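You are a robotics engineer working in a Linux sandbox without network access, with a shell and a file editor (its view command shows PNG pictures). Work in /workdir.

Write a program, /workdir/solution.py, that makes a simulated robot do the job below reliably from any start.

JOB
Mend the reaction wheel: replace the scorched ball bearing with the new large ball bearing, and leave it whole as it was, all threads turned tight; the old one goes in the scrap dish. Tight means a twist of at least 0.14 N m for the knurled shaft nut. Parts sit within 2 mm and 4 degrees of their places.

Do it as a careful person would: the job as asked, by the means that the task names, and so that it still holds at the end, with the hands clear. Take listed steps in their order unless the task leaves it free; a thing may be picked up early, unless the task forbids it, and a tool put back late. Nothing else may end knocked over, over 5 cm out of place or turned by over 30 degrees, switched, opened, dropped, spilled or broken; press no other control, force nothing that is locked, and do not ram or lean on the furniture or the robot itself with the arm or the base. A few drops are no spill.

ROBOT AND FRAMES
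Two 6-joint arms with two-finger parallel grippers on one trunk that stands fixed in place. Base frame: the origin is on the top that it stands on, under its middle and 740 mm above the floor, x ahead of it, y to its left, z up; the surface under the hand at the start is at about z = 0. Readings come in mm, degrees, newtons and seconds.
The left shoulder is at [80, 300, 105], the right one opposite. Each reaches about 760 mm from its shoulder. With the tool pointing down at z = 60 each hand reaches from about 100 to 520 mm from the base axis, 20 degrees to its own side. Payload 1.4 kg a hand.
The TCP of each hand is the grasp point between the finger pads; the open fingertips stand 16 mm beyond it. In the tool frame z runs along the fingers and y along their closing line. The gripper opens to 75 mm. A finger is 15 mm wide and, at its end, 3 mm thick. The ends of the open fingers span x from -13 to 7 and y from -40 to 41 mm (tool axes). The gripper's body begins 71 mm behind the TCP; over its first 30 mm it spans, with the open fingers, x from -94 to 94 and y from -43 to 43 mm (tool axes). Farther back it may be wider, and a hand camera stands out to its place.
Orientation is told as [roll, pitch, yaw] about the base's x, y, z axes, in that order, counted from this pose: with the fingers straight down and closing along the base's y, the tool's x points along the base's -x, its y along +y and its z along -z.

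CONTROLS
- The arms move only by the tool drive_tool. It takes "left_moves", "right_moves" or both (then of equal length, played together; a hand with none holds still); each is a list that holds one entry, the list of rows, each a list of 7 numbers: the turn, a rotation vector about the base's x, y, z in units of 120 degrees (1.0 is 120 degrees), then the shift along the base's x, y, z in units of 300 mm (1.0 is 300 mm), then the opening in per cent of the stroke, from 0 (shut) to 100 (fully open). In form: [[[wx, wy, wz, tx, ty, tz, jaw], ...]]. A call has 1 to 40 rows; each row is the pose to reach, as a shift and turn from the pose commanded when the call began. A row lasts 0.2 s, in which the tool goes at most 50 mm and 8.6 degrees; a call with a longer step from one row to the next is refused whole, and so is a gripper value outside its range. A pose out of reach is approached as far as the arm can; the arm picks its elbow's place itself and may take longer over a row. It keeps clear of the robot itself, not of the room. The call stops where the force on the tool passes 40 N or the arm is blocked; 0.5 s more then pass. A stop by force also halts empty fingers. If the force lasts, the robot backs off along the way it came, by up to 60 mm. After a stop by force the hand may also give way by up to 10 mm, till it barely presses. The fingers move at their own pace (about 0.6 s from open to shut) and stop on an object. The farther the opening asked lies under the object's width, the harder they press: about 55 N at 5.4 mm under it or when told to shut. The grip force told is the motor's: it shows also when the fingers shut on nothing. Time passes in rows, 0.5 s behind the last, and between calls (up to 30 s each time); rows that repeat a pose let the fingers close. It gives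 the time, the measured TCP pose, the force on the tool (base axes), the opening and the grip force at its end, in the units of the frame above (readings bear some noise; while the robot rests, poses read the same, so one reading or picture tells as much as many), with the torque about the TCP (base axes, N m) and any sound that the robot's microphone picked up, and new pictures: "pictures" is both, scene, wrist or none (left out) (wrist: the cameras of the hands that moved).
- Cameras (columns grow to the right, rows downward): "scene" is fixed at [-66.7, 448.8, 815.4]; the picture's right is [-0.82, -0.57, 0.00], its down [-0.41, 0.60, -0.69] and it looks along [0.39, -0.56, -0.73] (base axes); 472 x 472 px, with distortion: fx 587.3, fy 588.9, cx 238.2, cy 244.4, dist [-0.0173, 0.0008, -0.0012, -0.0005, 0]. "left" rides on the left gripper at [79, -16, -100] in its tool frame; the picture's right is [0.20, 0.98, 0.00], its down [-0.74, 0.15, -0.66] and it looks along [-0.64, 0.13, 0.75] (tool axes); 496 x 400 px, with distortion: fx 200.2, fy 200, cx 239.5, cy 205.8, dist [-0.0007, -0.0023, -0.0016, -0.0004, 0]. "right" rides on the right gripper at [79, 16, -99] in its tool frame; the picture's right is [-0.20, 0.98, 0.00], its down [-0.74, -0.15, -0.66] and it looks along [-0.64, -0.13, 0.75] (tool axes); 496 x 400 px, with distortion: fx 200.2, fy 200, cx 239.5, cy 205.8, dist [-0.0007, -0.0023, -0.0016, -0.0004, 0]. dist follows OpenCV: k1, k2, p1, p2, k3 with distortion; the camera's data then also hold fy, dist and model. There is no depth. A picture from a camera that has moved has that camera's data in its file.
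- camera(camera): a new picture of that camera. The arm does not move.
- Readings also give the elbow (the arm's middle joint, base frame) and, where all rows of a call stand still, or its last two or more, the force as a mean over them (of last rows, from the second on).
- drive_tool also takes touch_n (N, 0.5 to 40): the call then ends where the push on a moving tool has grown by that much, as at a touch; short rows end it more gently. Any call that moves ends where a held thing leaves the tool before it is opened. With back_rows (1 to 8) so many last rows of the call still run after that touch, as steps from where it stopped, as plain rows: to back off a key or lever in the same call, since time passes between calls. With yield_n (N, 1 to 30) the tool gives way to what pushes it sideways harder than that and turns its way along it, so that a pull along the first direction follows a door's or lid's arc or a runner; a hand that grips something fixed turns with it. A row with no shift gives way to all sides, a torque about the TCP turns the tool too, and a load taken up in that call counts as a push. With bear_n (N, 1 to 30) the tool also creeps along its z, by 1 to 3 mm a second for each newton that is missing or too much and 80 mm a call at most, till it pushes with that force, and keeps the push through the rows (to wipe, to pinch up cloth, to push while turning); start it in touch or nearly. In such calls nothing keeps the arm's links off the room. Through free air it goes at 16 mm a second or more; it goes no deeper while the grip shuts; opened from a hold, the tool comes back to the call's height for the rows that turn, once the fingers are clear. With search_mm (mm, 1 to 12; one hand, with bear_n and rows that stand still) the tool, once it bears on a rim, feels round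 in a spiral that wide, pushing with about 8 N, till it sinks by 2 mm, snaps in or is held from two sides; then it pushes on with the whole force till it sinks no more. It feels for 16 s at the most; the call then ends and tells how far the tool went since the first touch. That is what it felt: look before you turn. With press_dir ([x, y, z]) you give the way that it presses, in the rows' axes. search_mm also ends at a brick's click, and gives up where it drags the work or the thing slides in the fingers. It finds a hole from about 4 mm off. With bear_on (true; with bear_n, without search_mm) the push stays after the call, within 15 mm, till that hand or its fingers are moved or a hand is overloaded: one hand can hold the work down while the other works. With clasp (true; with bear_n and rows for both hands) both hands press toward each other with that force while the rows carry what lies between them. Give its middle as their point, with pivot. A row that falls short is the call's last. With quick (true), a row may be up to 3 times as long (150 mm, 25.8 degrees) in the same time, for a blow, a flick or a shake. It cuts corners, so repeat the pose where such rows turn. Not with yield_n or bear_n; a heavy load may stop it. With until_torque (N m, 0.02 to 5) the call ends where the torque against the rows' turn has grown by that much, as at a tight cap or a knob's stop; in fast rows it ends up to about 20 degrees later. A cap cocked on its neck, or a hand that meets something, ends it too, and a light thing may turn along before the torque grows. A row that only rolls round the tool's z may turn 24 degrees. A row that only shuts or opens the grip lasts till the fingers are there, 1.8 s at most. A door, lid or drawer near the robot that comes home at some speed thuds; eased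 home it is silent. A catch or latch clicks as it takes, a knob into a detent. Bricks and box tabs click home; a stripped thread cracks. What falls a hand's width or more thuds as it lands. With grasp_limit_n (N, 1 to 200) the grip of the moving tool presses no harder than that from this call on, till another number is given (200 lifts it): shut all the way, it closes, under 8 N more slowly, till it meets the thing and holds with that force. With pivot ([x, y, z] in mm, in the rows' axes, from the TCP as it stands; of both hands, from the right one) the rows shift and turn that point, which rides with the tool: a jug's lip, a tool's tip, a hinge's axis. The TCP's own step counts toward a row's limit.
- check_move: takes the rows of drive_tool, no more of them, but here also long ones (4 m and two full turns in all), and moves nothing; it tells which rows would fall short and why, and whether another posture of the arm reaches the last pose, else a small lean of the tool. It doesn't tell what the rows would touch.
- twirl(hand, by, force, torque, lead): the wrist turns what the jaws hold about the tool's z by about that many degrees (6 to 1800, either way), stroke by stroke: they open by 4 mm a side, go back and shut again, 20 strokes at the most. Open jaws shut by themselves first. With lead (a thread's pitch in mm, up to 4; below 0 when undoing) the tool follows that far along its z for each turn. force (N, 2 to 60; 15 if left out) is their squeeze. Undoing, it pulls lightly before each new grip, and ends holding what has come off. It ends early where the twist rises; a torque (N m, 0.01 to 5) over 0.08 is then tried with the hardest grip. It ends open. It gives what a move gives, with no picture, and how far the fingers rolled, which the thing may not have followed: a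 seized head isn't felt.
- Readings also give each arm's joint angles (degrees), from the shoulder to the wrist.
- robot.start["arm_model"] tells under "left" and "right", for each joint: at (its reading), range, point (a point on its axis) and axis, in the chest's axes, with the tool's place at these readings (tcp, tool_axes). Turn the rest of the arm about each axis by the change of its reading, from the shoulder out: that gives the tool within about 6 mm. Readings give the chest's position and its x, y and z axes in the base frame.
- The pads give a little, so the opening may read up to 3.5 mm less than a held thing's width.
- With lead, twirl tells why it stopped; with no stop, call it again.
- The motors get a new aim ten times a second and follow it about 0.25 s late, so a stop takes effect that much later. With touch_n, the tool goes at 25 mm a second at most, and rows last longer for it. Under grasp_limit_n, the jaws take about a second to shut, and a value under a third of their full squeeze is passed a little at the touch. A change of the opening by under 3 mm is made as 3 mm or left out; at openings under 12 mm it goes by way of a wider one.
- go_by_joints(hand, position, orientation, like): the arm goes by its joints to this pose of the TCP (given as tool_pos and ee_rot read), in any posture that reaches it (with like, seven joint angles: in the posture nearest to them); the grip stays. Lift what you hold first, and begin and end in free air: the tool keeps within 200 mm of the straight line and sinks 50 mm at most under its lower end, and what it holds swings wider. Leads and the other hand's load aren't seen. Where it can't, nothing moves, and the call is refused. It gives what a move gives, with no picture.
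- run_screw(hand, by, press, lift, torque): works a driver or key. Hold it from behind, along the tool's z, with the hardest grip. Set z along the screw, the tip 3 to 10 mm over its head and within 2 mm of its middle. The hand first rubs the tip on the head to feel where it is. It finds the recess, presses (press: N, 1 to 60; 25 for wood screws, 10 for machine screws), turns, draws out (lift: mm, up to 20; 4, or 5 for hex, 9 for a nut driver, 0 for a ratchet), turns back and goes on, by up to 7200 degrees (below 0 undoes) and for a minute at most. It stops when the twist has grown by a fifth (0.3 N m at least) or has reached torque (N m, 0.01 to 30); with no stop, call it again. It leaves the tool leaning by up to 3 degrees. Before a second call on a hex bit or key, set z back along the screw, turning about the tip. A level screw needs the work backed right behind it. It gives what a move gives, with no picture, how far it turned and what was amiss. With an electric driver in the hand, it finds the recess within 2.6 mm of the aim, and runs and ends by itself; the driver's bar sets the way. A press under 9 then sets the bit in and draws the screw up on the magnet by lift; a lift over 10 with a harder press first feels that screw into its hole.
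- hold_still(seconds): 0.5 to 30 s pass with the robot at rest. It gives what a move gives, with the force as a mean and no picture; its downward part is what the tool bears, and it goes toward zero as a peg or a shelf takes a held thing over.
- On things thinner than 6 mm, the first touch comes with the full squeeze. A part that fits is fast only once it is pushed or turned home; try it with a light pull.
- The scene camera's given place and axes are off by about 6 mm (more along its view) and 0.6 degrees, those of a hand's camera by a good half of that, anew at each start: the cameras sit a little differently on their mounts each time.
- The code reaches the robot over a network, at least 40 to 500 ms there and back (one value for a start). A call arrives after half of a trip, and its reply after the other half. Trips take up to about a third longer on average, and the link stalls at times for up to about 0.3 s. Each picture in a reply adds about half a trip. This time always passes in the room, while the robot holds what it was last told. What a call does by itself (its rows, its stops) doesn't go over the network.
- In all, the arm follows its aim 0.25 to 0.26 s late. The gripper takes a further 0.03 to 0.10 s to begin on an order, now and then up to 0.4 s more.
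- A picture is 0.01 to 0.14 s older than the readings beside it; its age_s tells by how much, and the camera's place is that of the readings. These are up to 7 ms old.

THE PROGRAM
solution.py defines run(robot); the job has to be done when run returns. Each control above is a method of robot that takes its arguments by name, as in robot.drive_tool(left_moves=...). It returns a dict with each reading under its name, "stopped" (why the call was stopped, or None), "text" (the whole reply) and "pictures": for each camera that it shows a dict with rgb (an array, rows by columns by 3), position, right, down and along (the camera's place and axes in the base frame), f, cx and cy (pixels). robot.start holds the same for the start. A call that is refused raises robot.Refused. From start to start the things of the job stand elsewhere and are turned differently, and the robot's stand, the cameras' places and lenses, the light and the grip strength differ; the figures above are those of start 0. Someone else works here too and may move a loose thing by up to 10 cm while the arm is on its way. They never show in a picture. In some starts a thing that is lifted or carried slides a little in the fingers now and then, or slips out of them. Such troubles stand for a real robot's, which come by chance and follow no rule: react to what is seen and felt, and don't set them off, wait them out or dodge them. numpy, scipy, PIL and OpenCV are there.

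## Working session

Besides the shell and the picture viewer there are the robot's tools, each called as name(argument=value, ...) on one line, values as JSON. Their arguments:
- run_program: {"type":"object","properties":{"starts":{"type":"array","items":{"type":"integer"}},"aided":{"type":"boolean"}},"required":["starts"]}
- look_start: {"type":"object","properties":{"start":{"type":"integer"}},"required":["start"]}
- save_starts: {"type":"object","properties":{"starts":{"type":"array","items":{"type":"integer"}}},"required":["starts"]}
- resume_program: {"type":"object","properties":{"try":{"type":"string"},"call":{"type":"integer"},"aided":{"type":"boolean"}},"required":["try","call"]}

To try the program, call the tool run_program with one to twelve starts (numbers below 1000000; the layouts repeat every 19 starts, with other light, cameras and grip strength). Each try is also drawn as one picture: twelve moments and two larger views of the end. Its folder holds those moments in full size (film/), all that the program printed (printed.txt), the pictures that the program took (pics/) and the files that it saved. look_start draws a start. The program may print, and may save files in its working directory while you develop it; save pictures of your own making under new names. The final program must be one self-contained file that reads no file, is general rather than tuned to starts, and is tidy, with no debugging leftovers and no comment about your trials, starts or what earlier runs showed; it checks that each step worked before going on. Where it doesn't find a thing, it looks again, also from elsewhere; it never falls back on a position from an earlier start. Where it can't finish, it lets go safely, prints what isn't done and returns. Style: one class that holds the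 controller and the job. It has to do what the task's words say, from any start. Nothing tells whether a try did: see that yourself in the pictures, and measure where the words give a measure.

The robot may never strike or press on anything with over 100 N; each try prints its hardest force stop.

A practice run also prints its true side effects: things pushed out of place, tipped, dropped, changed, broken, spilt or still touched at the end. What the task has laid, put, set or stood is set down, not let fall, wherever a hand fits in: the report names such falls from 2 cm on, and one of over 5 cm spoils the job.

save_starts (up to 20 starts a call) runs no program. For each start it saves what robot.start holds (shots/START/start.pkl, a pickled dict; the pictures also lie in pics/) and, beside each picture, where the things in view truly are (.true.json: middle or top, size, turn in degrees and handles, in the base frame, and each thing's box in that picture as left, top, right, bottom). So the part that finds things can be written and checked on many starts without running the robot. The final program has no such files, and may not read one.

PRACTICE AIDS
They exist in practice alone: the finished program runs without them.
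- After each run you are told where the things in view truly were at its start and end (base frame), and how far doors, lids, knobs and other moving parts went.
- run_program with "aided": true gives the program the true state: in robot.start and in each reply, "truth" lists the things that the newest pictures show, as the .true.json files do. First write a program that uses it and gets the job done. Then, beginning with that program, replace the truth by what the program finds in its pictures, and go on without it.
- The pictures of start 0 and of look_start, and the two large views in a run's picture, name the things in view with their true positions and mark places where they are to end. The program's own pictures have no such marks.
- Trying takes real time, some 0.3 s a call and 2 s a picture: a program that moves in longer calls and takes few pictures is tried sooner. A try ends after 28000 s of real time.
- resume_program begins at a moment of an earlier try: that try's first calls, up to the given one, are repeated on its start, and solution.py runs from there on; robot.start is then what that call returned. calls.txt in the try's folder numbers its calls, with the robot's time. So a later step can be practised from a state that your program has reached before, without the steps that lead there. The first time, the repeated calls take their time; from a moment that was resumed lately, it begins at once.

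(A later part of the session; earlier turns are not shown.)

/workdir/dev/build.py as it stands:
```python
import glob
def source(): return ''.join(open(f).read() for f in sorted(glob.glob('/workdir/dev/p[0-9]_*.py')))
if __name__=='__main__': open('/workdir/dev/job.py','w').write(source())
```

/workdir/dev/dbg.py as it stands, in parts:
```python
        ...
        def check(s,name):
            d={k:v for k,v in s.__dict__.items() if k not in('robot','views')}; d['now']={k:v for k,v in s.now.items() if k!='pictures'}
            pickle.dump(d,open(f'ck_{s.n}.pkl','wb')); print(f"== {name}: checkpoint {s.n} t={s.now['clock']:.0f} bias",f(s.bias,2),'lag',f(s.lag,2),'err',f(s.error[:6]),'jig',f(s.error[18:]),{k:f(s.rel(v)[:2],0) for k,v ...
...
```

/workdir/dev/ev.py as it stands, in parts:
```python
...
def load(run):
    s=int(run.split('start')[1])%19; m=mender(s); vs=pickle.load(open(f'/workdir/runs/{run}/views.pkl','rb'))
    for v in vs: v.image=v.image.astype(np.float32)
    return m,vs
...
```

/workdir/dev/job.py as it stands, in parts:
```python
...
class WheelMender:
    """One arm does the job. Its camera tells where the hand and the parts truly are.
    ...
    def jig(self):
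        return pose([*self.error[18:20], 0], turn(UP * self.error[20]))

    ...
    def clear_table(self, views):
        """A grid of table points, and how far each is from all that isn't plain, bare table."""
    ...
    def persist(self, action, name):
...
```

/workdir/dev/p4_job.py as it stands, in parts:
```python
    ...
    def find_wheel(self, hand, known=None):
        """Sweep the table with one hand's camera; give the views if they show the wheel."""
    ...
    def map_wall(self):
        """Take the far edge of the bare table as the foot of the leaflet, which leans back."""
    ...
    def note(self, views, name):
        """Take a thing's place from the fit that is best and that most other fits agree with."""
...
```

```bash
cd /workdir; cat dev/p4_job.py
```

```text
    # ---------------------------------------------------------------- finding things

    def stand(self, direction, distance, height, lean):
        """A pose to look from; the direction counts toward the robot's middle."""
        place = self.around(direction * self.inward, distance, height)
        return self.reach(place, pose([0, 0, 0], leaning(lean)))

    def overlook(self, stand):
        self.go(stand, jaw=None if self.held else 75, pictures='wrist')
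        return self.snap()

    def find_wheel(self, hand, known=None):
        """Sweep the table with one hand's camera; give the views if they show the wheel."""
        self.learn_arm(OTHER[hand])
        self.go(self.stand(*REST))
        self.learn_arm(hand)
        views = [self.overlook(self.stand(direction, *HIGH_STAND))
                 for direction in (-28, 0, 30, 55, 80)]
        fits = [self.fit_fingers(view) for view in views]
        most = max(count for _, count in fits)
        if most < 30:
            raise RuntimeError('the camera does not show the fingers')
        self.mount[:3, 3] -= np.median([shift for shift, count in fits if count > 0.8 * most], 0)
        tries = [self.find_jig(view, known) for view in views]
        for direction in (68, 42, 15):
            if any(place is not None for _, place in tries):
                break
            views.append(self.overlook(self.stand(direction, *SEARCH_STANDS[1])))
            tries.append(self.find_jig(views[-1], known))
        best = int(np.argmax([count for count, _ in tries]))
        if tries[best][1] is None:
            return []
        self.error[18:] = tries[best][1]
        for view in [views[best]] + views[:best] + views[best + 1:]:
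            self.register(view, WIDE_REACHES)
        return [self.orient(view) for view in views]

    def survey(self):
        """Find the wheel and choose the hand for it; then the dish, the bearing and bare table."""
        views = self.find_wheel('left')
        if not views or self.jig[1, 3] < -40:
            views = self.find_wheel('right')
        if not views:
            raise RuntimeError('the wheel was not found')
        self.main_column = self.column
        self.grid, self.room = self.clear_table(views)
        for name in ('dish', 'new bearing'):
            self.note(views, name)
        self.map_wall()
        for name in ('dish', 'new bearing'):
            self.locate(name)
        self.map_wall()

    def map_wall(self):
        """Take the far edge of the bare table as the foot of the leaflet, which leans back."""
        taken = (self.room == 0) & (self.grid[:, 0] > self.jig[0, 3] + 95)
        for name, frame in {'wheel': self.jig, **self.places}.items():
            size = {'wheel': 125, 'dish': 100}.get(name, 50)
            taken &= np.linalg.norm(self.grid - frame[:3, 3], axis=1) > size
        rows = np.arange(-600, 601, 30)
        feet = [self.grid[taken & (self.grid[:, 1] == y), 0].min(initial=700) for y in rows]
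        self.wall = [(x + depth + 18, y, 18, 30 + 2.5 * depth)
                     for x, y in zip(ndimage.median_filter(feet, 7), rows) if x < 700
                     for depth in (0, 30, 60, 90)]

    def note(self, views, name):
        """Take a thing's place from the fit that is best and that most other fits agree with."""
        if name == 'dish':
            seen = [found for found in map(self.see_dish, views) if found]
        else:
            seen = [found for view in views for found in self.sightings(view, name)]

        def support(found):
            return found.count + sum(other.count for other in seen if np.linalg.norm(
                other.pose[:2, 3] - found.pose[:2, 3]) < 20)

        if seen:
            self.places[name] = max(seen, key=support).pose
        return bool(seen)

    def forget(self, name):
        if name in self.places:
            self.lost_at[name] = self.places.pop(name)[:3, 3]

    def views_round(self, point):
        """Views of a point from three sides, with the fingertips as close over it as is safe."""
        obstacles, points, views = self.obstacles(), self.hand_points(75), []
        self.jaw, outward = 75, turn(UP * self.bearing_of(point))[:, 0]
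        for shift, yaw in product((0, 45, -45, -90), (-60, 0, 60, 30, -30, 90, -90)):
            tips = (point + outward * shift + UP * height for height in (35, 55, 75, 95))
            goals = (self.hand_for(tip, pose(UP * 16, leaning(lean)), yaw)
                     for tip in tips for lean in (25, 12, 38, 0, -15))
            for goal in goals:
                if self.clearances(goal, points, obstacles).min() > 15 and self.is_free(goal):
                    self.go(*self.route(goal), pictures='wrist')
                    views.append(self.look())
                    break
            if len(views) == 3:
                break
        return views

    def inspect(self, name, point):
        """Find out whether and how a part lies near a point."""
        part = PARTS[name]
        for _ in range(3):
            frame = self.agreed_pose(self.views_round(point + UP * part.top), name)
            self.places.pop(name, None)
            if frame is None:
                return False
            if name != 'nut' and frame[2, 2] < 0:
                frame = turned_over(name, frame)
            self.places[name], before, point = frame, point, self.footing(name, frame)
            if np.linalg.norm((point - before)[:2]) < 50:
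                break
        return True

    def strays(self, view):
        """The places of small, unknown things that lie alone on the table under a view."""
        known = np.vstack([self.obstacles(), [*self.column, 105, 0]])  # with the arm's foot
        for middle, size in map(cv2.minEnclosingCircle, self.blobs(view, is_dim, 10)):
            if (10 < size < 30 and np.linalg.norm(view.eye[:2] - middle) < 220
                    and np.all(np.linalg.norm(known[:, :2] - middle, axis=1) > known[:, 2] + 10)
                    and not self.on_leaflet(middle)):
                yield np.r_[middle, 0]

    def search(self, name):
        """Look for a thing from above: first round where it was last, then all over the table."""
        self.forget(name)
        last, tried = self.lost_at.get(name, self.jig[:3, 3]) * [1, 1, 0], []
        if name != 'dish' and self.inspect(name, last):
            return
        plans = [(direction, *row) for row in SEARCH_STANDS for direction in range(-80, 91, 17)
                 if -row[0] * np.sin(np.radians(direction)) < SIDE_ROOM[0]]
        plans.sort(key=lambda plan: np.linalg.norm(
            (carry(self.stand(*plan), [-15, 0, 100]) - last)[:2]))
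        obstacles, points = self.obstacles(), self.hand_points(self.jaw)
        for stand in (self.stand(*plan) for plan in plans):
            if self.clearances(stand, points, obstacles).min() < 15 or not self.is_free(stand):
                continue
            self.go(*self.route(stand), pictures='wrist')
            view = self.look()
            if name == 'dish':
                if self.note([view], name):
                    return
                continue
            likely = [self.footing(name, found.pose) for found in self.guesses(view, name)[:3]]
            for point in likely + list(self.strays(view)):
                is_new = all(np.linalg.norm((point - other)[:2]) > 25 for other in tried)
                if is_new and abs(point[1]) < abs(self.column[1]) + SIDE_ROOM[1]:
                    tried.append(point)
                    if self.inspect(name, point):
                        return
        raise LookupError('the %s was not found' % name)

    def locate(self, name):
        if name not in self.places:
            self.search(name)
        return self.places[name]

    # ---------------------------------------------------------------- on the table

    @staticmethod
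    def footing(name, frame):
        """Where an upright part would stand to be gripped at the same point as one at this pose."""
        core = UP * (PARTS[name].toe + 4.5)
        return carry(frame, core) - core

    @staticmethod
    def askew(frame):
        return abs(frame[2, 2]) < np.cos(np.radians(9))

    def hold_for(self, name, frame):
        """The yaw and the grip that take a part so that it can be stood upright, with most room."""
        foot, options = self.footing(name, frame), []
        obstacles, points = self.obstacles(name), self.hand_points(PARTS[name].width + 20)
        yaws = np.arange(-105, 106, 15)
        keep_turn = 1.5 if name == 'cover' else 0.1  # the cover goes back on as it was
        if self.askew(frame):
            across = np.degrees(np.arctan2(frame[1, 2], frame[0, 2])) - self.bearing_of(foot)
            yaws = (across + np.array([0, 180])) % 360 - 180
        for lean in PICK_LEANS:
            grip = self.grip_of(name, lean)
            for yaw in yaws:
                goals = [self.hand_for(foot + UP * height, grip, yaw) for height in (0, 30)]
                needed = self.lean_in(np.linalg.inv(goals[0]) @ frame)
                room = self.clearances(goals[0], points, obstacles)
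                cost = (abs(needed) + abs(needed - np.clip(needed, *PUT_LEANS))
                        + keep_turn * abs(yaw)
                        + (np.maximum(15 - room, 0) + 4 * np.maximum(3 - room, 0)).sum())
                options.append((cost, goals, yaw, grip))
        for _, goals, yaw, grip in sorted(options, key=lambda option: option[0]):
            if self.joints_for(goals[1]) is not None and self.is_free(goals[0]):
                return yaw, grip
        raise LookupError('the %s is out of reach' % name)

    def hover(self, name):
        """Bring the open fingers over a loose part; give the yaw and the grip that take it."""
        part = PARTS[name]
        for _ in range(4):
            frame = self.locate(name)
            yaw, grip = self.hold_for(name, frame)
            self.jaw = part.width + 20
            self.travel(self.footing(name, frame) + UP * (part.top - part.toe + 24), grip, yaw)
            view = self.look()
            if self.askew(frame):
                return yaw, grip
            if not self.note([view], name):
                self.forget(name)
            elif np.linalg.norm(gap(self.places[name], frame)[:3]) < 12:
                return yaw, grip
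        raise RuntimeError('the %s was not found from near by' % name)

    def pick_up(self, name):
        yaw, grip = self.hover(name)

        def goal_in(view):
            found = self.fit_part(view, name, self.places[name], (2, 1.5, 0.3), 4)
            if found.good:
                self.places[name] = found.pose
            elif angle(self.places[name][:3, 2], UP) < 9:
                raise RuntimeError('the %s is no longer under the hand' % name)
            return self.hand_for(self.footing(name, self.places[name]), grip, yaw)

        foot = self.footing(name, self.places[name])
        above = PARTS[name].top - PARTS[name].toe + 10
        self.go(*[self.hand_for(foot + UP * height, grip, yaw) for height in (above, 0.5)],
                speed=70, pictures='wrist')
        self.align(goal_in, 1.3, 1.1)
        frame = self.places[name]
        self.forget(name)
        self.grasp(name, frame)
        self.rise(18)
        self.gauge(self.look())

    def fetch(self, name):
        """Take a loose part; till it sits straight in the fingers, stand it up and take it anew."""
        for _ in range(6):
            self.pick_up(name)
            if -7 < self.lean_in(self.held.pose) < (9 if name == 'nut' else 39):
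                return
            self.set_down()
        raise RuntimeError('the %s could not be stood upright' % name)

    def parking_spot(self, name):
        """A bare place near the wheel where the hand can stand a part and take it up again."""
        radius, wheel = PARTS[name].radius, self.jig[:3, 3]
        spare = self.room - radius - 22
        for other, frame in self.places.items():
            size = 70 if other == 'dish' else PARTS[other].radius
            apart = 70 if 'cover' in (name, other) else 55
            spare = np.minimum(spare, np.linalg.norm(self.grid - frame[:3, 3], axis=1)
                               - radius - size - apart)
        for snag in self.snags:
            spare = np.minimum(spare, np.linalg.norm((self.grid - snag)[:, :2], axis=1) - 130)
        beyond = self.grid - wheel
        # Weighed are: tight room, the mast, the leaflet, the dish's side and the arms' reach.
        excesses = [(12, -spare), (3, 200 - np.linalg.norm(self.grid, axis=1)),
                    (1.5, beyond[:, 0] - 20), (radius / 80, 60 + beyond[:, 1] * self.inward)]
        excesses += [(1.5, np.abs(np.linalg.norm(self.grid[:, :2] - column, axis=1) - 330) - 75)
                     for column in (self.column, self.main_column)]
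        cost = np.linalg.norm(beyond, axis=1) + sum(weight * np.maximum(excess, 0)
                                                    for weight, excess in excesses)
        obstacles, points = self.obstacles(), self.hand_points(PARTS[name].width + 14)
        stance = self.stance()
        stays_over = angle(self.held.pose[:3, 2], stance[:3, 2]) > 108

        def has_room(spot, grip, yaw):
            goal = self.hand_for(spot, grip, yaw)
            return self.clearances(goal, points, obstacles).min() > 8 and self.is_free(goal)

        for spot in self.grid[np.argsort(cost)[:3000:3]]:
            if has_room(spot, stance, 0) and (not stays_over or any(
                    has_room(spot, self.grip_of(name, PICK_LEANS[0]), yaw) for yaw in (-75, 75))):
                return spot
        raise RuntimeError('there is no room to put the %s down' % name)

    def set_down(self):
        """Stand the held part on a bare place: lower it till the table bears it, and let go."""
        name = self.held.name
        part, spot = PARTS[name], self.parking_spot(name)
        self.travel(spot + UP * 16, self.stance())
        self.gauge(self.look())
        stance = self.stance()
        for depth in (0, 4, 8):
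            self.go(self.reach(spot - UP * depth, stance), speed=30, free=False,
                    push=-part.weight - 1)
            foot = carry(self.tool, stance[:3, 3])
            if foot[2] > -depth - 1:
                break
        self.places[name] = pose(foot * [1, 1, 0])
        if angle(self.held.pose[:3, 2], stance[:3, 2]) > 25:
            self.forget(name)
        self.release()
        self.rise(part.top - part.toe + 16)

    def scrap(self, name):
        """Lay a part in the dish, and see it lying there."""
        if not self.held and name not in self.stack and self.lies_in_dish(name):
            return
        self.take(name)
        for _ in range(4):
            foot = self.locate('dish')[:3, 3] * [1, 1, 0]
            self.travel(foot + UP * 52, self.held.pose)
            view = self.look()
            self.gauge(view)
            if not self.note([view], 'dish'):
                self.search('dish')
            elif np.linalg.norm(self.places['dish'][:2, 3] - foot[:2]) < 25:
                break
        else:
            raise RuntimeError('the dish was not found from near by')
        foot, grip = carry(self.places['dish'], UP * DISH.floor), self.held.pose
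        points = np.vstack([carry(grip, solid(PARTS[name].profile)),
                            *self.hand_pieces(self.width)[1:]])
        lift = foot[2] - carry(self.reach(foot, grip), points)[:, 2].min()
        self.go(*[self.reach(foot + UP * (lift + height), grip) for height in (28, 2)], speed=60)
        if self.load_foot()[2] > foot[2] + lift + 5:
            self.go(self.reach(foot + UP * lift, grip), speed=30, free=False)
        self.places[name] = pose([*self.load_foot()[:2], foot[2]])
        self.release(8)
        if not self.lies_in_dish(name):
            raise RuntimeError('the %s is not seen in the dish' % name)

    def lies_in_dish(self, name):
        """Look whether a part has the dish's colour all round it."""
        place = self.locate(name)[:3, 3] * [1, 1, 0]
        if self.on_jig(place, 20) or np.linalg.norm(place - self.locate('dish')[:3, 3]) > 150:
            return False
        self.travel(place + UP * 56, self.grip_of(name))
        return self.in_dish(self.look(), name)

    def in_dish(self, view, name):
        hulls = [cv2.convexHull(points) for points in self.blobs(view, DISH.colour, DISH.floor)]
        circles = map(cv2.minEnclosingCircle, self.blobs(view, PARTS[name].colour, DISH.floor))
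        return any(11 < size < 40 and cv2.pointPolygonTest(hull, middle, True) > size / 2 + 4
                   for middle, size in circles for hull in hulls)
```

```bash
cd /workdir; cat dev/p5_back.py dev/p9_main.py; cat dev/mk.py dev/dbg.py; ls runs/046_start320; sed -n 50,125p runs/046_start320/calls.txt | cut -c1-220
```

```text
    # ---------------------------------------------------------------- on the shaft

    def over_seat(self, name, height=0.0):
        return self.on_shaft(name, height)[:3, 3]

    def load_height(self):
        return self.load_foot()[2] - PARTS[self.held.name].seat

    @staticmethod
    def clear_height(name):
        """How far over its seat a part has to be to pass over the rest of the wheel."""
        return SHAFT_TIP + (12 if name == 'cover' else 8) - PARTS[name].seat

    def shaft_grip(self, name):
        """The grip with the least lean in which the arm can lift a part clear of the wheel."""
        foot = self.over_seat(name, self.clear_height(name) + 10)
        for lean in range(0, 30, 2):
            if self.joints_for(self.hand_for(foot, self.grip_of(name, lean))) is not None:
                return self.grip_of(name, lean)
        raise RuntimeError('the wheel is out of reach')

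    def above_shaft(self, name, grip):
        """Bring the open fingers over a part in the wheel, and look."""
        part = PARTS[name]
        self.jaw = part.width + 16
        height = max(SHAFT_TIP - part.seat, part.top + self.stack.get(name, 0)) - part.toe + 10
        self.travel(self.over_seat(name, height), grip)
        views = []

        def goal_in(view):
            views.append(view)
            return self.reach(self.over_seat(name, height), grip)

        self.align(goal_in, 3.5)
        return views[-1]

    def grip_on_shaft(self, name):
        grip = self.shaft_grip(name)
        self.above_shaft(name, grip)

        def goal_in(view=None):
            return self.hand_for(self.on_shaft(name)[:3, 3], grip)

        self.go(goal_in(), speed=60, pictures='wrist')
        self.align(goal_in, 1.1)
        self.grasp(name, self.on_shaft(name))

    def slide(self, way):
        """Work the held part up (1) off its fit or down (-1) to its seat, harder while it stays."""
        name, height = self.held.name, self.load_height()
        part, force, step = PARTS[name], 0.0, 14.0
        while way < 0 or height < part.snug:
            target = max(height + way * step, -1)
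            goal = self.hand_for(self.over_seat(name, target), self.held.pose)
            unhindered = self.go(goal, push=way * force - part.weight * (way < 0 < force),
                                 speed=45, free=False, may_stop=force > 20)
            before, height = height, self.load_height()
            if height < part.snug:
                self.stack[name] = max(height, 0)
            if way * (height - before) > 4.5:
                step = 12
            elif force > 30 or not unhindered:
                break
            elif force and name not in self.stack:
                raise RuntimeError('the %s does not go on the shaft' % name)
            else:
                force, step = force + 6.7, 4
        else:
            return True
        self.go(self.hand_for(self.over_seat(name, height), self.held.pose), free=False)
        return False

    def pull_off(self, name):
        self.grip_on_shaft(name)
        if not self.slide(1):
            raise RuntimeError('the %s does not come off' % name)
        del self.stack[name]
        if name == 'flywheel':
            self.stack.pop('small bearing', None)
        self.go(self.reach(self.over_seat(name, self.clear_height(name)), self.held.pose), speed=70,
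                free=False)

    def take(self, name):
        """Get a part into the hand from wherever it is."""
        if self.held:
            return
        if name not in self.stack:
            self.fetch(name)
        elif name == 'nut':
            self.unscrew_nut()
        else:
            self.pull_off(name)

    def park(self, name):
        """Get a part out of the wheel and onto the table."""
        if (self.held or name in self.stack
                or self.on_jig(self.locate(name)[:3, 3], PARTS[name].radius)):
            self.take(name)
            self.set_down()

    def check_shaft(self, view, name):
        """Note whether a view shows a part on the shaft, and tell whether it is home."""
        height = self.shaft_height(view, name)
        self.stack.pop(name, None)
        if height is not None:
            self.stack[name] = max(height, 0)
        return height is not None and height < HOME

    def press_on(self, name):
        """Put a part on the shaft and push it home, until it is seen there."""
        part = PARTS[name]
        if name in self.stack:
            self.grip_on_shaft(name)
        else:
            self.take(name)
            self.travel(self.over_seat(name, self.clear_height(name)), self.held.pose)
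            for gate in part.gates:
                def goal_in(view):
                    self.gauge(view, (0.8, 0.8, 0.8))
                    return self.reach(self.over_seat(name, gate), self.held.pose)

                if gate != part.gates[0]:
                    self.go(self.reach(self.over_seat(name, gate), self.held.pose), speed=50,
                            pictures='wrist')
                self.align(goal_in, 0.9 if gate == part.gates[-1] else 1.6, 2.5)
        self.slide(-1)
        self.release()
        if not self.check_shaft(self.above_shaft(name, self.shaft_grip(name)), name):
            raise RuntimeError('the %s is not home' % name)
        self.stack[name] = 0.0

    def see_to(self, name):
        """Fit a part that should have come back with another one, unless it is seen at home."""
        if self.held or not self.check_shaft(self.above_shaft(name, self.shaft_grip(name)), name):
            self.press_on(name)

    # ---------------------------------------------------------------- the nut

    def grip_nut(self, yaw, squeeze):
        """Open the fingers, roll them to yaw round the nut, measure its height and shut them."""
        grip, self.held = self.grip_of('nut'), None

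        def goal_in(view=None):
            height = view and self.nut_height(view, self.stack['nut'])
            if height is not None:
                self.stack['nut'] = height
            return self.hand_for(self.on_shaft('nut')[:3, 3] + UP * 0.5, grip, yaw)

        self.go(goal_in(), jaw=44, spin=110, quick=True, pictures='wrist')
        self.align(goal_in, 1.3, 1.2, 3)
        self.grasp('nut', self.on_shaft('nut'), squeeze)

    def roll_nut(self, height, yaw, spin=110, **options):
        goal = self.hand_for(self.over_seat('nut', height), self.held.pose, yaw)
        return self.go(goal, spin=spin, quick=True, free=False, **options)

    def unscrew_nut(self):
        """Undo the nut stroke by stroke, until a light pull takes it off."""
        self.above_shaft('nut', self.grip_of('nut'))
        for _ in range(18):
            self.grip_nut(-STROKE, 200)
            self.stack['nut'] += PITCH * STROKE / 180
            height = self.stack['nut']
            self.roll_nut(height, STROKE)
            if height > PARTS['nut'].snug - 0.7:
                before = self.load_height()
                self.roll_nut(height + 2, STROKE, push=6)
                if self.load_height() > before + 3.2:
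                    del self.stack['nut']
                    self.roll_nut(22, STROKE)
                    self.roll_nut(22, 0)
                    return
                self.roll_nut(height, STROKE)
        raise RuntimeError('the nut does not come off')

    def start_nut(self):
        """Set the held nut on the shaft's tip, trying until its hole slips over it."""
        nut = PARTS['nut']

        def centre(view, height):
            hole = self.nut_hole(view, pose(np.r_[self.load_foot()[:2], height]))
            if hole is not None:
                foot = hole - nut.top * (view.tool @ self.held.pose)[:3, 2]
                self.held.pose[:3, 3] = carry(np.linalg.inv(view.tool), foot)

        def goal_in(view):
            centre(view, self.load_foot()[2])
            return self.hand_for(self.over_seat('nut', nut.gates[0]), self.held.pose)

        self.travel(self.over_seat('nut', 18), self.held.pose)
        for _ in range(7):
            self.align(goal_in, 0.7, 1.8)
            self.roll_nut(nut.snug - 1, 0, speed=20, push=-2.5, pictures='wrist')
            view = self.look()
            height = self.nut_height(view, nut.snug)
            if (height is not None and height < nut.snug + 1.6
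                    and self.load_foot()[2] < SHAFT_TIP):
                centre(view, nut.seat + height)
                self.stack['nut'] = height
                return
            centre(view, SHAFT_TIP + 0.2)
            self.roll_nut(nut.gates[0] + 1, 0, pictures='wrist')
        raise RuntimeError('the nut does not go on the shaft')

    def meets_seat(self, swing):
        """Turn the nut on slowly by at most that angle; tell whether its seat stopped the hand."""
        yaw = max(self.yaw_of(self.held.pose) - swing, -STROKE)
        return not self.roll_nut(self.stack['nut'], yaw, min(swing / 2, 30), until_torque=TIGHT,
                                 may_stop=True)

    def screw_on(self, name):
        """Run the nut down until its seat has stopped the hand twice, and see it there."""
        if name not in self.stack:
            self.take(name)
            self.start_nut()
        else:
            self.above_shaft(name, self.grip_of(name))
        lead = PITCH * STROKE / 180
        for count in range(20):
            if not self.held:
                self.grip_nut(STROKE, NUT_SQUEEZE)
            height = max(self.stack[name], 0)
            if count >= 5 and height > PARTS[name].snug - 1:
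                self.release(16)
                self.park(name)
                self.forget(name)
                raise RuntimeError('the nut does not take the thread')
            self.stack[name] = max(height - lead, 0)
            if height > lead + 0.6:
                self.roll_nut(height - lead, -STROKE,
                              push=-2.5 * (height > PARTS[name].snug - 1.2))
            elif self.meets_seat(360 * height / PITCH + 110) and self.meets_seat(20):
                self.release(16)
                height = self.nut_height(self.look(), 0)
                if height is not None and height < 0.6:
                    self.rise(30)
                    return
            self.held = None
        raise RuntimeError('the nut does not get tight')

    # ---------------------------------------------------------------- the job

    def recover(self, name):
        """After a setback: empty the hand, and find out whether the part is in the wheel."""
        if self.held and name not in self.stack:
            if self.blocked and not self.on_jig(self.load_foot(), 0):
                self.snags.append(self.load_foot())
            self.rise(max(self.clear_height(name) - self.load_height(), 0))
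            self.set_down()
            return
        self.held = None
        self.set_jaw(min(max(self.width, PARTS[name].width) + 14, 75))
        self.rise(max(140 - self.tool[2, 3], 0))
        if name not in self.places:
            self.travel(self.over_seat('cover', 50), self.shaft_grip('cover'))
            self.check_shaft(self.look(), name)

    def ask_other_hand(self, name):
        """Have the other arm bring a loose part nearer that this one cannot find or get at."""
        self.forget(name)
        self.go(*self.route(self.stand(*REST)))
        helper = copy(self)
        try:
            if helper.find_wheel(OTHER[self.hand], self.jig[:3, 3]):
                helper.pick_up(name)
                helper.set_down()
        except SETBACKS as error:
            print('The other hand could not help, as %s.' % error)
        helper.withdraw()
        helper.go(*helper.route(helper.stand(*REST)))
        self.forget(name)
        self.read_joints()

    def persist(self, action, name):
        setback = None
        for _ in range(ATTEMPTS):
            try:
                if setback:
                    print('Trying again, as %s.' % setback)
                    self.recover(name)
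                if isinstance(setback, LookupError) and name not in self.stack:
                    self.ask_other_hand(name)
                return action(name)
            except SETBACKS as error:
                setback = error
        raise setback

    def withdraw(self):
        """Put down or let go of what is held, and lift the hand clear."""
        if self.held and self.held.name not in self.stack:
            self.rise(max(self.clear_height(self.held.name) - self.load_height(), 0))
            self.set_down()
        self.held = None
        self.set_jaw(75)
        self.rise(max(165 - self.tool[2, 3], 0))

    def steps(self):
        plan = [('take the cover off', self.park, 'cover'),
                ('take the nut off', self.park, 'nut'),
                ('take the flywheel off', self.park, 'flywheel'),
                ('scrap the old bearing', self.scrap, 'old bearing'),
                ('fit the new bearing', self.press_on, 'new bearing'),
                ('fit the flywheel', self.press_on, 'flywheel'),
                ('fit the small bearing', self.see_to, 'small bearing'),
                ('tighten the nut', self.screw_on, 'nut'),
                ('fit the cover', self.press_on, 'cover'),
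                ('see that the old bearing is still in the dish', self.scrap, 'old bearing')]
        return [('find the things', self.survey)] + [
            (text, partial(self.persist, action, name)) for text, action, name in plan]

    def work(self):
        steps = self.steps()
        try:
            while steps:
                steps[0][1]()
                del steps[0]
            print('The wheel is mended.')
        except SETBACKS as error:
            print('Stopped, as %s. Not done: %s.' % (error, ', '.join(text for text, _ in steps)))
        try:
            self.withdraw()
        except SETBACKS as error:
            print('The hand is not clear, as %s.' % error)


def run(robot):
    WheelMender(robot).work()
"""python3 dev/mk.py [resume=RUN:CALL] [stop=NAME] [extra=FILE] [final]"""
import sys; sys.path.insert(0,'/workdir/dev')
import build
a=dict(x.split('=') if '=' in x else (x,1) for x in sys.argv[1:]); src=build.source()
if 'final' not in a:
    r=a.get('resume'); r=r and (r.split(':')[0],int(r.split(':')[1]))
    if 'attempts' in a: src+='\nATTEMPTS=%s\n'%a['attempts']
    src+='\n\nextra=None\n'+(open(a['extra']).read() if 'extra' in a else '')+f"\nimport sys; sys.path.insert(0,'/workdir/dev')\nimport dbg\nrun=dbg.make(globals(),{r!r},{a.get('stop')!r},extra,{eval('dict('+a['drop'].replace(':','=')+')') if 'drop' in a else None!r})\n"
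open('/workdir/solution.py','w').write(src); compile(src,'s','exec')
"""development wrapper: logging, checkpoints, resuming"""
import sys,pickle,types,os,traceback,copy,json
import numpy as np
np.set_printoptions(precision=2,suppress=True,linewidth=220)
def f(a,n=1): return '['+' '.join(f'{x:.{n}f}' for x in np.ravel(a))+']'
NAMES={'cover':'wheel cover','nut':'knurled shaft nut','flywheel':'flywheel','small bearing':'small ball bearing','old bearing':'scorched ball bearing','new bearing':'large ball bearing','dish':'scrap dish'}
def make(G,resume=None,stop=None,extra=None,DROP=None):
    W=G['WheelMender']; gap=G['gap']
    class Dev(W):
        N=[0]
        n=property(lambda s:s.N[0])
        def __init__(s,robot):
            s.views=[]; s.true={}
            if resume:
                s.__dict__.update(pickle.load(open(f'/workdir/runs/{resume[0]}/ck_{resume[1]}.pkl','rb'))); s.robot=robot; s.now['pictures']={}; s.map_wall(); s.__dict__.pop('n',0); s.N[0]=resume[1]; s.main_column=s.column
            else: W.__init__(s,robot); s.note_true(robot.start)
        def note_true(s,o):
            for t in o.get('truth',[]) or []:
                if 'centre' in t: s.true[t['name']]=t
        opening=False; dropped=0; rng=None
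        def drive(s,aims,*a,**k):
            h=s.held
            if DROP and h and h.name not in s.stack and s.jaw==0 and s.dropped<DROP.get('max',4):
                if s.rng is None: s.rng=np.random.default_rng(int(abs(s.robot.start['left_tool_pos'][2])*1000+abs(s.robot.start['right_tool_pos'][0])*10+s.robot.start['pictures']['scene']['rgb'].sum()%9973 if 'scene' in s.robot.start.get('pictures',{}) else 0)+DROP.get('salt',0))
                if not hasattr(h,'fuse'): h.fuse=int(s.rng.integers(2,DROP.get('rows',36))) if s.rng.random()<DROP.get(h.name.split()[0],0) else 10**9
                if h.fuse<min(len(aims),38):
                    s.opening=True; s.dropped+=1; h.fuse,n=10**9,h.fuse
                    k.pop('pictures',None); W.drive(s,(aims+aims[-1:]*2)[:n+2],*a,**k); s.opening=False
                    print('## drop',h.name,'at',f(s.rel(s.tool@h.pose),0),'call',s.n)
                    s.call('hold_still',seconds=0.5)
                    return W.drive(s,[s.aim]*4)
                h.fuse-=len(aims)
            return W.drive(s,aims,*a,**k)
        def inspect(s,name,point):
            n=s.n; r=W.inspect(s,name,point); t=s.true.get(NAMES[name]); o=s.true.get('wheel0'); T=s.places.get(name)
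            est='-' if T is None else f(G['carry'](T,[0,0,G['PARTS'][name].top/2])-s.jig[:3,3],0)+' tilt %.0f'%G['angle'](T[:3,2],G['UP'])
            print('## inspect',name,f'{n}-{s.n}','at',f((point-s.jig[:3,3])[:2],0),'est',est,'true',t and o and f(np.array(t['centre'])-[*o['centre'][:2],0],0)+' tilt %.0f'%t['tilt']); return r
        def hold_for(s,name,T):
            y,g=W.hold_for(s,name,T); print(('## ' if abs(s.lean_in(g))>1 else '   ')+'hold',name,'yaw %.0f lean %.0f'%(y,s.lean_in(g))); return y,g
        def call(s,control,**k):
            if s.opening and control=='drive_tool':
                for row in k[s.hand+'_moves'][0][-2:]: row[6]=(G['PARTS'][s.held.name].width+5)/.75
            o=W.call(s,control,**k); s.N[0]+=1; s.note_true(o)
            ex=[l for l in o['text'].split('\n') if not l.startswith(('left_','right_','clock','chest','left joints','right joints','truth','{','picture','every row','left hand would','right hand would'))and l.strip()]
            ex=[l[:160] for l in ex if 'png' not in l]
            if ex or o['stopped']: print('   !!',s.n,o['stopped'],ex)
            return o
        def rel(s,T): return (np.linalg.inv(s.jig)@T)[:3,3]
        def go(s,*goals,**k):
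            mot=lambda T:s.solve(T,s.q,s.chain)[0]
            a0=mot(s.aim); m0=mot(s.read_pose(s.hand)); q0=s.q; t0=s.now['clock']; b0,l0=s.bias.copy(),s.lag.copy()
            r=W.go(s,*goals,**k); o=s.now
            open('joints.txt','a').write(json.dumps(dict(n=s.n,dt=o['clock']-t0,a0=list(a0),m0=list(m0),a1=list(mot(s.aim)),m1=list(mot(s.read_pose(s.hand))),want=list(s.solve(goals[-1],s.q)[0]),q0=list(q0),q1=list(s.q),free=k.get('free',True),force=s.force[2],bias=list(b0),lag=list(l0),ok=bool(r)))+'\n')
            print(f" {s.n} t{o['clock']:.0f} go",f(s.rel(goals[-1])),'miss',f(gap(goals[-1],s.tool)),'F',f(o[s.hand+'_contact_force']),'Tz %.2f w %.1f'%(o[s.hand+'_ft_torque'][2],s.width),{a:b for a,b in k.items() if a in('push','jaw')} or '')
            return r
        def set_jaw(s,w,**k):
            T=s.tool; r=W.set_jaw(s,w,**k); print(f" {s.n} jaw",w,'->',s.width,s.now[s.hand+'_grip_force'],'moved',f(gap(s.tool,T))); return r
        def register(s,v,*a):
            T=np.linalg.inv(s.jig)@s.true_chain(v.q)[0]; r=W.register(s,v,*a)
            print('     reg',r,f(gap(np.linalg.inv(s.jig)@v.tool,T),2) if r else '')
            d=copy.copy(v); d.image=v.image.astype(np.float16); d.held=copy.deepcopy(v.held); d.jig=s.jig; d.n=s.n; d.mount=s.mount.copy(); d.true=copy.deepcopy(s.true); d.stack=dict(s.stack); s.views.append(d)
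            return r
        def fit_part(s,v,name,T,*a,**k):
            r=W.fit_part(s,v,name,T,*a,**k); z=r.pose[:3,2]
            if a[0]==(5,6,10): return r
            print('     fit',name,r.count,'%.2f'%r.share,'at',f(s.rel(r.pose),2),'tilt',f(np.degrees(z[:2])),'moved',f(gap(r.pose,T)[:5]),'sd',f(np.sqrt(np.diag(r.doubt))[:5],2)); return r
        def nut_height(s,v,g):
            r=W.nut_height(s,v,g); print('     nut height',r and round(r,2),'guess %.2f'%g); return r
        def shaft_height(s,v,n):
            r=W.shaft_height(s,v,n); print('     shaft height',n,r and round(r,2)); return r
        def see_dish(s,v):
            r=W.see_dish(s,v); print('     dish',r and (r.count,round(r.share,2),f(s.rel(r.pose)),round(gap(r.pose,np.eye(4))[5]))); return r
        def recover(s,n):
            s.check('recover'); W.recover(s,n); s.check('recovered')
        def truths(s):
            o=s.true.get('wheel0') or s.true.get('wheel cover')
            if o:
                s.true.setdefault('wheel0',o)
                print('   TRUTH',' | '.join(f"{n[:9]} {f(np.array(t['centre'][:2])-o['centre'][:2],0)} z{t['foot_top_z'][0]:.0f} tilt{t['tilt']}" for n,t in s.true.items() if n[:4] not in('leaf','whee','meta','wris') or n=='wheel cover'))
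        def check(s,name):
            d={k:v for k,v in s.__dict__.items() if k not in('robot','views')}; d['now']={k:v for k,v in s.now.items() if k!='pictures'}
            pickle.dump(d,open(f'ck_{s.n}.pkl','wb')); print(f"== {name}: checkpoint {s.n} t={s.now['clock']:.0f} bias",f(s.bias,2),'lag',f(s.lag,2),'err',f(s.error[:6]),'jig',f(s.error[18:]),{k:f(s.rel(v)[:2],0) for k,v in s.places.items()}); s.truths()
        def steps(s):
            out=[]; on=not resume; 
            def wrap(i,name,fn):
                def g():
                    s.stage=i; s.check(name); fn()
                return name,g
            for i,(name,fn) in enumerate(W.steps(s)):
                if name==stop: break
                if not resume or i>=s.stage: out.append(wrap(i,name,fn))
            s.last_stage=i+(name!=stop)
            return out
    def run(robot):
        out=sys.stdout; sys.stdout=open('log.txt','w')
        try: run2(robot)
        finally:
            sys.stdout.close(); sys.stdout=out; L=open('log.txt').read().split('\n')
            keep=[]
            for i,l in enumerate(L):
                if l.startswith(('Trying','Stopped','The ','Traceback','##')) or 'Error' in l: keep.append(l[:200])
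                if l.startswith('== recover:') and not DROP: keep+=[l[:36]]
            print('\n'.join(keep[:40]+[l[:260] for l in L[-2:-1]]))
    def run2(robot):
        m=Dev(robot)
        try:
            if extra is None or not getattr(extra,'only',0): m.work(); m.stage=m.last_stage
            if extra: m.check('extra'); extra(m)
            m.check('end')
        except Exception: traceback.print_exc(file=sys.stdout); m.check('failed')
        finally: pickle.dump(m.views,open('views.pkl','wb'))
    return run
calls.txt
film
film.png
pics
printed.txt
solution.py
50 128.4 s drive_tool
51 132.6 s drive_tool
52 133.6 s drive_tool
53 134.7 s drive_tool
54 138.4 s drive_tool
55 139.5 s drive_tool
56 140.6 s drive_tool
57 143.1 s drive_tool
58 143.3 s check_move
59 145.7 s drive_tool
60 147.0 s hold_still
61 148.2 s drive_tool
62 149.7 s drive_tool
63 151.8 s drive_tool
64 152.1 s check_move
65 157.2 s drive_tool
66 157.5 s check_move
67 162.1 s drive_tool
68 162.3 s check_move
69 166.9 s drive_tool
70 168.2 s check_move
71 172.4 s drive_tool
72 173.1 s check_move
73 174.8 s drive_tool
74 175.7 s check_move
75 179.8 s drive_tool
76 180.1 s check_move
77 184.7 s drive_tool
78 184.9 s check_move
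79 189.6 s drive_tool
80 192.9 s check_move
81 200.9 s drive_tool
82 202.6 s drive_tool
83 203.5 s drive_tool
84 204.7 s drive_tool
85 205.6 s drive_tool
86 206.6 s drive_tool
87 208.0 s drive_tool
88 209.1 s drive_tool
89 211.4 s drive_tool
90 216.7 s drive_tool
91 217.0 s check_move
92 221.7 s drive_tool
93 222.0 s check_move
94 226.8 s drive_tool
95 227.1 s check_move
96 231.7 s drive_tool
97 235.4 s check_move
98 243.4 s drive_tool
99 245.3 s drive_tool
100 246.4 s drive_tool
101 247.4 s drive_tool
102 248.4 s drive_tool
103 249.6 s drive_tool
104 250.7 s drive_tool
105 253.0 s drive_tool
106 258.3 s drive_tool
107 258.6 s check_move
108 263.3 s drive_tool
109 263.6 s check_move
110 268.4 s drive_tool
111 268.6 s check_move
112 273.2 s drive_tool
113 277.2 s check_move
114 285.2 s drive_tool
115 285.6 s check_move
116 290.2 s drive_tool
117 290.5 s check_move
118 295.0 s drive_tool
119 295.3 s check_move
120 299.9 s drive_tool
121 303.5 s check_move
122 311.5 s drive_tool
123 311.9 s check_move
124 316.5 s drive_tool
125 316.8 s check_move
```

```bash
cd /workdir; ls runs/046_start320/pics | sed -n 60,140p | tr '\n' ' '; cat dev/off.py dev/ev.py dev/env.py dev/ed.py; cat dev/ex_nut.py dev/x_help.py | head -60
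```

```text
082_left.png 083_left.json 083_left.png 085_left.json 085_left.png 088_left.json 088_left.png 090_left.json 090_left.png 093_left.json 093_left.png 095_left.json 095_left.png 097_left.json 097_left.png 100_left.json 100_left.png 102_left.json 102_left.png 105_left.json 105_left.png 107_left.json 107_left.png 108_left.json 108_left.png 109_left.json 109_left.png 110_left.json 110_left.png 111_left.json 111_left.png 114_left.json 114_left.png 115_left.json 115_left.png 118_left.json 118_left.png 120_left.json 120_left.png 122_left.json 122_left.png 125_left.json 125_left.png 126_left.json 126_left.png 128_left.json 128_left.png 129_left.json 129_left.png 130_left.json 130_left.png 133_left.json 133_left.png 134_left.json 134_left.png 137_left.json 137_left.png 139_left.json 139_left.png 141_left.json 141_left.png 144_left.json 144_left.png 146_left.json 146_left.png 149_left.json 149_left.png 151_left.json 151_left.png 153_left.json 153_left.png 156_left.json 156_left.png 158_left.json 158_left.png 160_left.json 160_left.png 163_left.json 163_left.png 165_left.json 165_left.png import sys,pickle,types,copy; sys.path.insert(0,'/workdir/dev')
import build; open('/workdir/dev/job.py','w').write(build.source())
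from job import *
np.set_printoptions(precision=2,suppress=True,linewidth=200)
def mender(s=0):
    st=pickle.load(open(f'/workdir/shots/{s}/start.pkl','rb'))
    return WheelMender(types.SimpleNamespace(start=st,Refused=ValueError))
def feed(m,o):
    m.now.update(o); m.now['pictures']=dict(o['pictures']); m.read_joints(); return m.snap()
def draw(m,v,items,scale=2,crop=None,blind=True):
    im=(np.clip(v.image*.6,0,1)**(1/2.2)*255).astype(np.uint8)
    if blind: im[(v.blind>0)&(cv2.erode(v.blind,np.ones((3,3)))==0)]=(0,200,200)
    im=cv2.resize(im,None,fx=scale,fy=scale,interpolation=cv2.INTER_CUBIC)
    for T,o in items:
        P,u,n=m.trace(v,T,o if callable(o) else (lambda e:m.part_outline(o,e)))
        for a,b in zip(u,n):
            a=(a+.5)*scale-.5; cv2.line(im,tuple(a.round().astype(int).tolist()),tuple((a+4*b).round().astype(int).tolist()),(0,255,0),1); cv2.circle(im,tuple(a.round().astype(int).tolist()),1,(255,0,0),-1)
    if crop is not None:
        c,h=crop; c=((m.project(v,c)+.5)*scale).astype(int); im=np.pad(im,((h,h),(h,h),(0,0)))[max(c[1],0):max(c[1],0)+2*h,max(c[0],0):max(c[0],0)+2*h]
    return im[::-1,::-1]
def sheet(ims,cols,out='/tmp/a.png'):
    h=max(i.shape[0] for i in ims); w=max(i.shape[1] for i in ims); W=np.zeros((h*((len(ims)+cols-1)//cols),w*cols,3),np.uint8)
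    for k,i in enumerate(ims): W[h*(k//cols):h*(k//cols)+i.shape[0],w*(k%cols):w*(k%cols)+i.shape[1]]=i
    cv2.imwrite(out,W[...,::-1])
"""detector evaluation on saved views: python3 dev/ev.py RUN... """
import sys,time; sys.path.insert(0,'/workdir/dev')
from off import *
NAMES={'cover':'wheel cover','nut':'knurled shaft nut','flywheel':'flywheel','small bearing':'small ball bearing','old bearing':'scorched ball bearing','new bearing':'large ball bearing','dish':'scrap dish'}
def load(run):
    s=int(run.split('start')[1])%19; m=mender(s); vs=pickle.load(open(f'/workdir/runs/{run}/views.pkl','rb'))
    for v in vs: v.image=v.image.astype(np.float32)
    return m,vs
def setup(m,v):
    m.error[18:]=[*v.jig[:2,3],gap(v.jig,np.eye(4))[5]]; m.mount=v.mount; m.stack=dict(v.stack)
def truth(v,name):
    t=v.true.get(NAMES[name]); o=v.true.get('wheel0')
    if not t or not o: return None
    return np.r_[v.jig[:2,3]+np.array(t['centre'][:2])-o['centre'][:2],t['foot_top_z'][0]]
if __name__=='__main__':
  for run in sys.argv[1:]:
    m,vs=load(run); print(run,len(vs),list(vs[-1].true))
    for k,v in enumerate(vs):
        setup(m,v)
        out=[]
        for name in ['cover','nut','flywheel','small bearing','old bearing','new bearing']:
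            t=truth(v,name)
            for f in m.sightings(v,name):
                e=np.linalg.norm(f.pose[:2,3]-t[:2]) if t is not None else 999
                if f.good or e<20: out.append(f"{name[:7]}:{'T' if e<20 else 'F!'}{'' if e<20 else np.round(f.pose[:2,3]-v.jig[:2,3])} {f.count}/{f.share:.2f} d{np.linalg.norm(f.pose[:3,3]-v.eye):.0f} z{f.pose[2,3]:.0f}")
        print(k,v.n,' | '.join(out))
import sys,glob,re; sys.path.insert(0,'/workdir/dev')
from off import *
def ck(run,n=None):
    fs=sorted(glob.glob(f'/workdir/runs/{run}/ck_*.pkl'),key=lambda f:int(re.search(r'ck_(\d+)',f).group(1)))
    f=fs[-1] if n is None else f'/workdir/runs/{run}/ck_{n}.pkl'
    m=WheelMender.__new__(WheelMender); m.__dict__.update(pickle.load(open(f,'rb'))); return m
if __name__=='__main__':
    m=ck('031_start29')
    for yaw in (0,45,90):
        for lean in (-35,-20,0,12,25,35,45,55):
            ok=[d for d in range(60,760,10) if m.joints_for(m.hand_for(m.around(-40,d,0),m.grip_of('new bearing',lean),yaw)) is not None]
            ok2=[d for d in range(60,760,10) if m.joints_for(m.hand_for(m.around(-40,d,45),m.grip_of('new bearing',lean),yaw)) is not None]
            print('yaw',yaw,'lean',lean,ok[:1],ok[-1:],'raised',ok2[:1],ok2[-1:])
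    for run,rel in (('031_start29',(154,-151)),('031_start27',(-149,-307)),('031_start37',(-144,16))):
        m=ck(run); p=m.jig[:3,3]+[*rel,10]; ob=m.obstacles(); pts=m.hand_points(75)
        print(run,'dist',np.linalg.norm(p[:2]-m.column).round())
        for yaw in (-60,0,60):
            for h in (35,95):
                for lean in (38,12,-15):
                    g=m.hand_for(p+UP*h,pose(UP*16,leaning(lean)),yaw); c=m.clearances(g,pts,ob)
                    print('  ',yaw,h,lean,'clear',c.min().round(),ob[c.argmin()].round(),'joints',m.joints_for(g) is not None)
def sub(p,*pairs):
    p='/workdir/dev/'+p; s=open(p).read()
    for a,b in zip(pairs[::2],pairs[1::2]):
        assert s.count(a)==1,(p,a,s.count(a)); s=s.replace(a,b)
    open(p,'w').write(s)
def cut(p,start,end,new):
    p='/workdir/dev/'+p; s=open(p).read(); assert s.count(start)==1,(start,s.count(start))
    a=s.index(start); b=s.index(end,a+1) if end else len(s); open(p,'w').write(s[:a]+new+s[b:])
EX={'take the nut off':[('nut',4)]}; MAXD=4
ATTEMPTS=4
def _exercise(s,name):
    s.take(name)
    s.travel(s.over_seat(name,s.clear_height(name)),s.held.pose)
    s.rise(2)
    s.set_down()
_steps=WheelMender.steps
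def _more(s):
    out=[]
    for text,fn in _steps(s):
        out.append((text,fn))
        for name,count in EX.get(text,[]):
            def again(name=name):
                if s.dropped<MAXD: s.persist(partial(_exercise,s),name)
            out+=[('exercise '+name,again)]*count
    return out
WheelMender.steps=_more
def extra(m):
    m.ask_other_hand('nut')
extra.only=1
```

```bash
cd /workdir; python3 - <<'E'
import cv2,numpy as np
ims=[]
for n in (100,102,105,107,108,109,110,111,144):
    im=cv2.imread(f'runs/046_start320/pics/{n:03d}_left.png')[::-1,::-1].copy()
    cv2.putText(im,str(n),(5,20),0,.7,(0,0,255),2); ims.append(im)
W=np.vstack([np.hstack(ims[i:i+3]) for i in (0,3,6)])
cv2.imwrite('/tmp/a.png',W)
E
```

```text
(no output)
```

View /tmp/a.png

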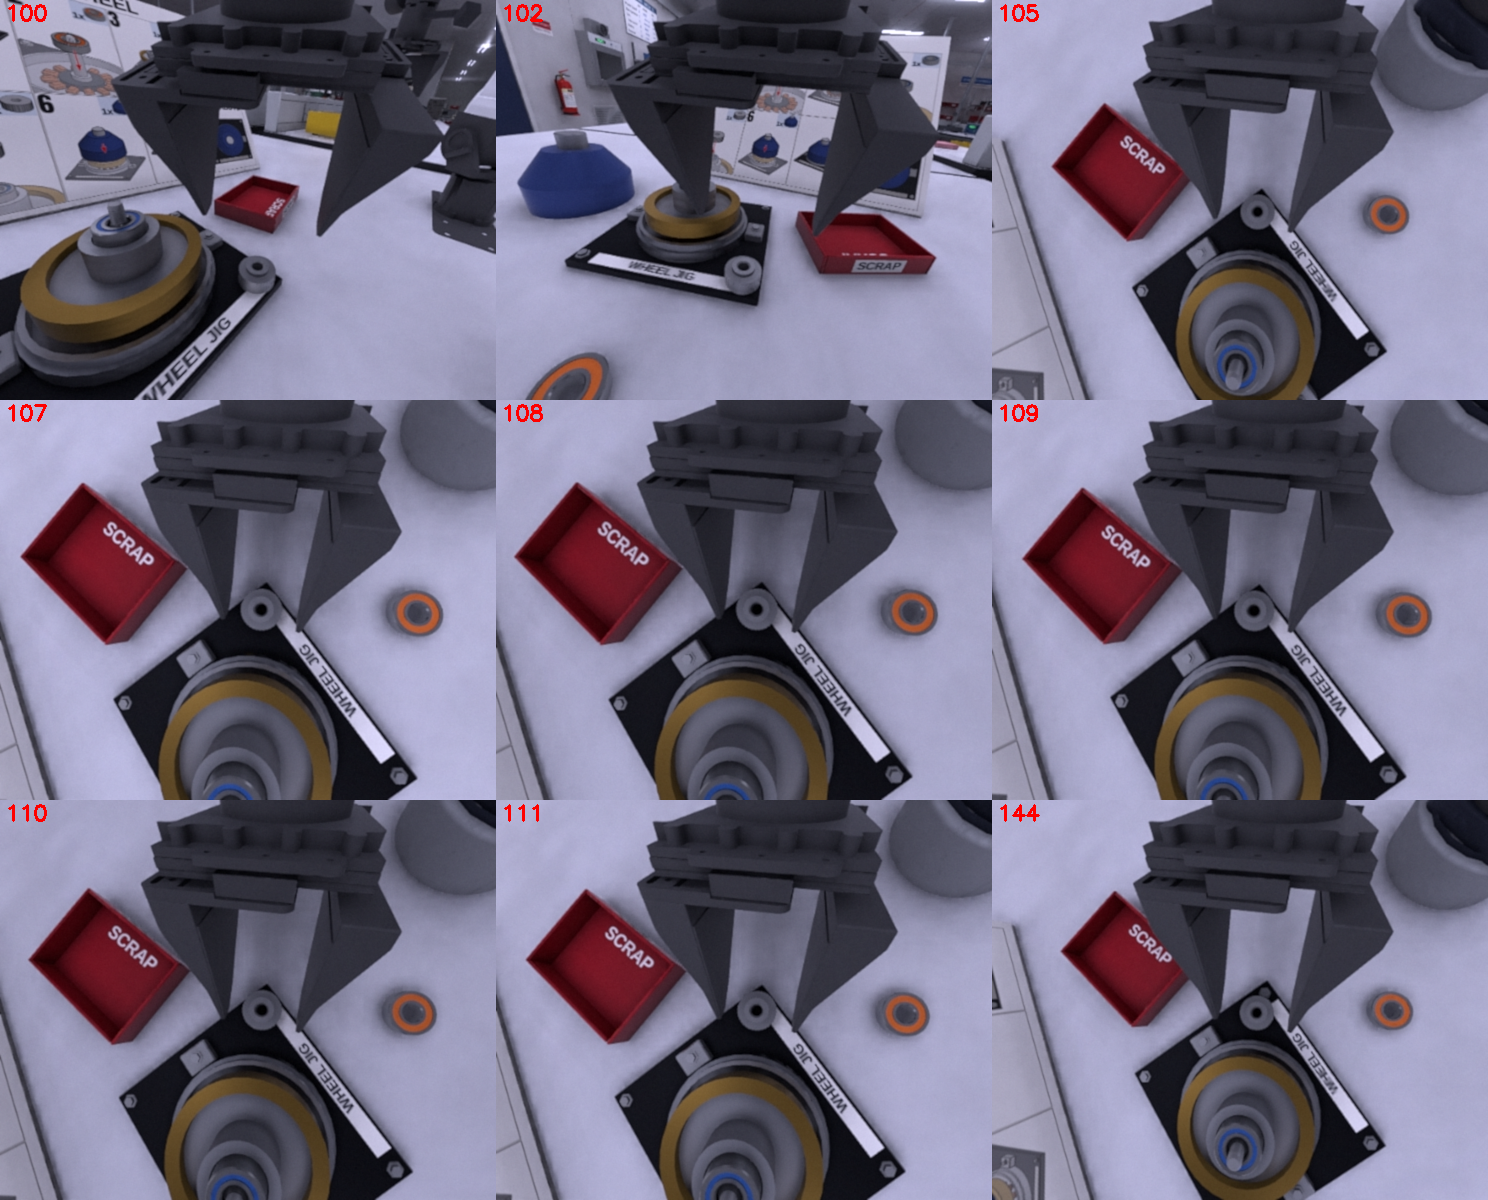

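save_starts(starts=[320])

```text
shots/320: start.pkl, pics/000_scene.true.json, pics/000_right.true.json, pics/000_left.true.json
```

```bash
cd /workdir; mkdir -p dev/bak8; cp dev/p*.py dev/bak8/; cat > dev/x_320.py <<'E'
import pickle as _p
_init=WheelMender.__init__
def _new(s,robot):
    st=_p.load(open('/workdir/shots/320/start.pkl','rb'))
    robot.start={**{k:v for k,v in st.items() if k!='pictures'},**robot.start}
    _init(s,robot)
WheelMender.__init__=_new
def extra(m):
    del m.stack['cover'],m.stack['nut']
    views=m.find_wheel('left',np.array([270.,80,0]))
    m.main_column=m.column
    m.grid,m.room=m.clear_table(views)
    for name in ('dish','new bearing','cover'): m.note(views,name)
    m.map_wall()
    m.lost_at['nut']=m.jig[:3,3]+[-45,-55,0]
    m.stage=2; m.check('ready')
    m.persist(m.park,'nut')
extra.only=1
E
python3 dev/mk.py attempts=2 extra=dev/x_320.py
```

```text
(no output)
```

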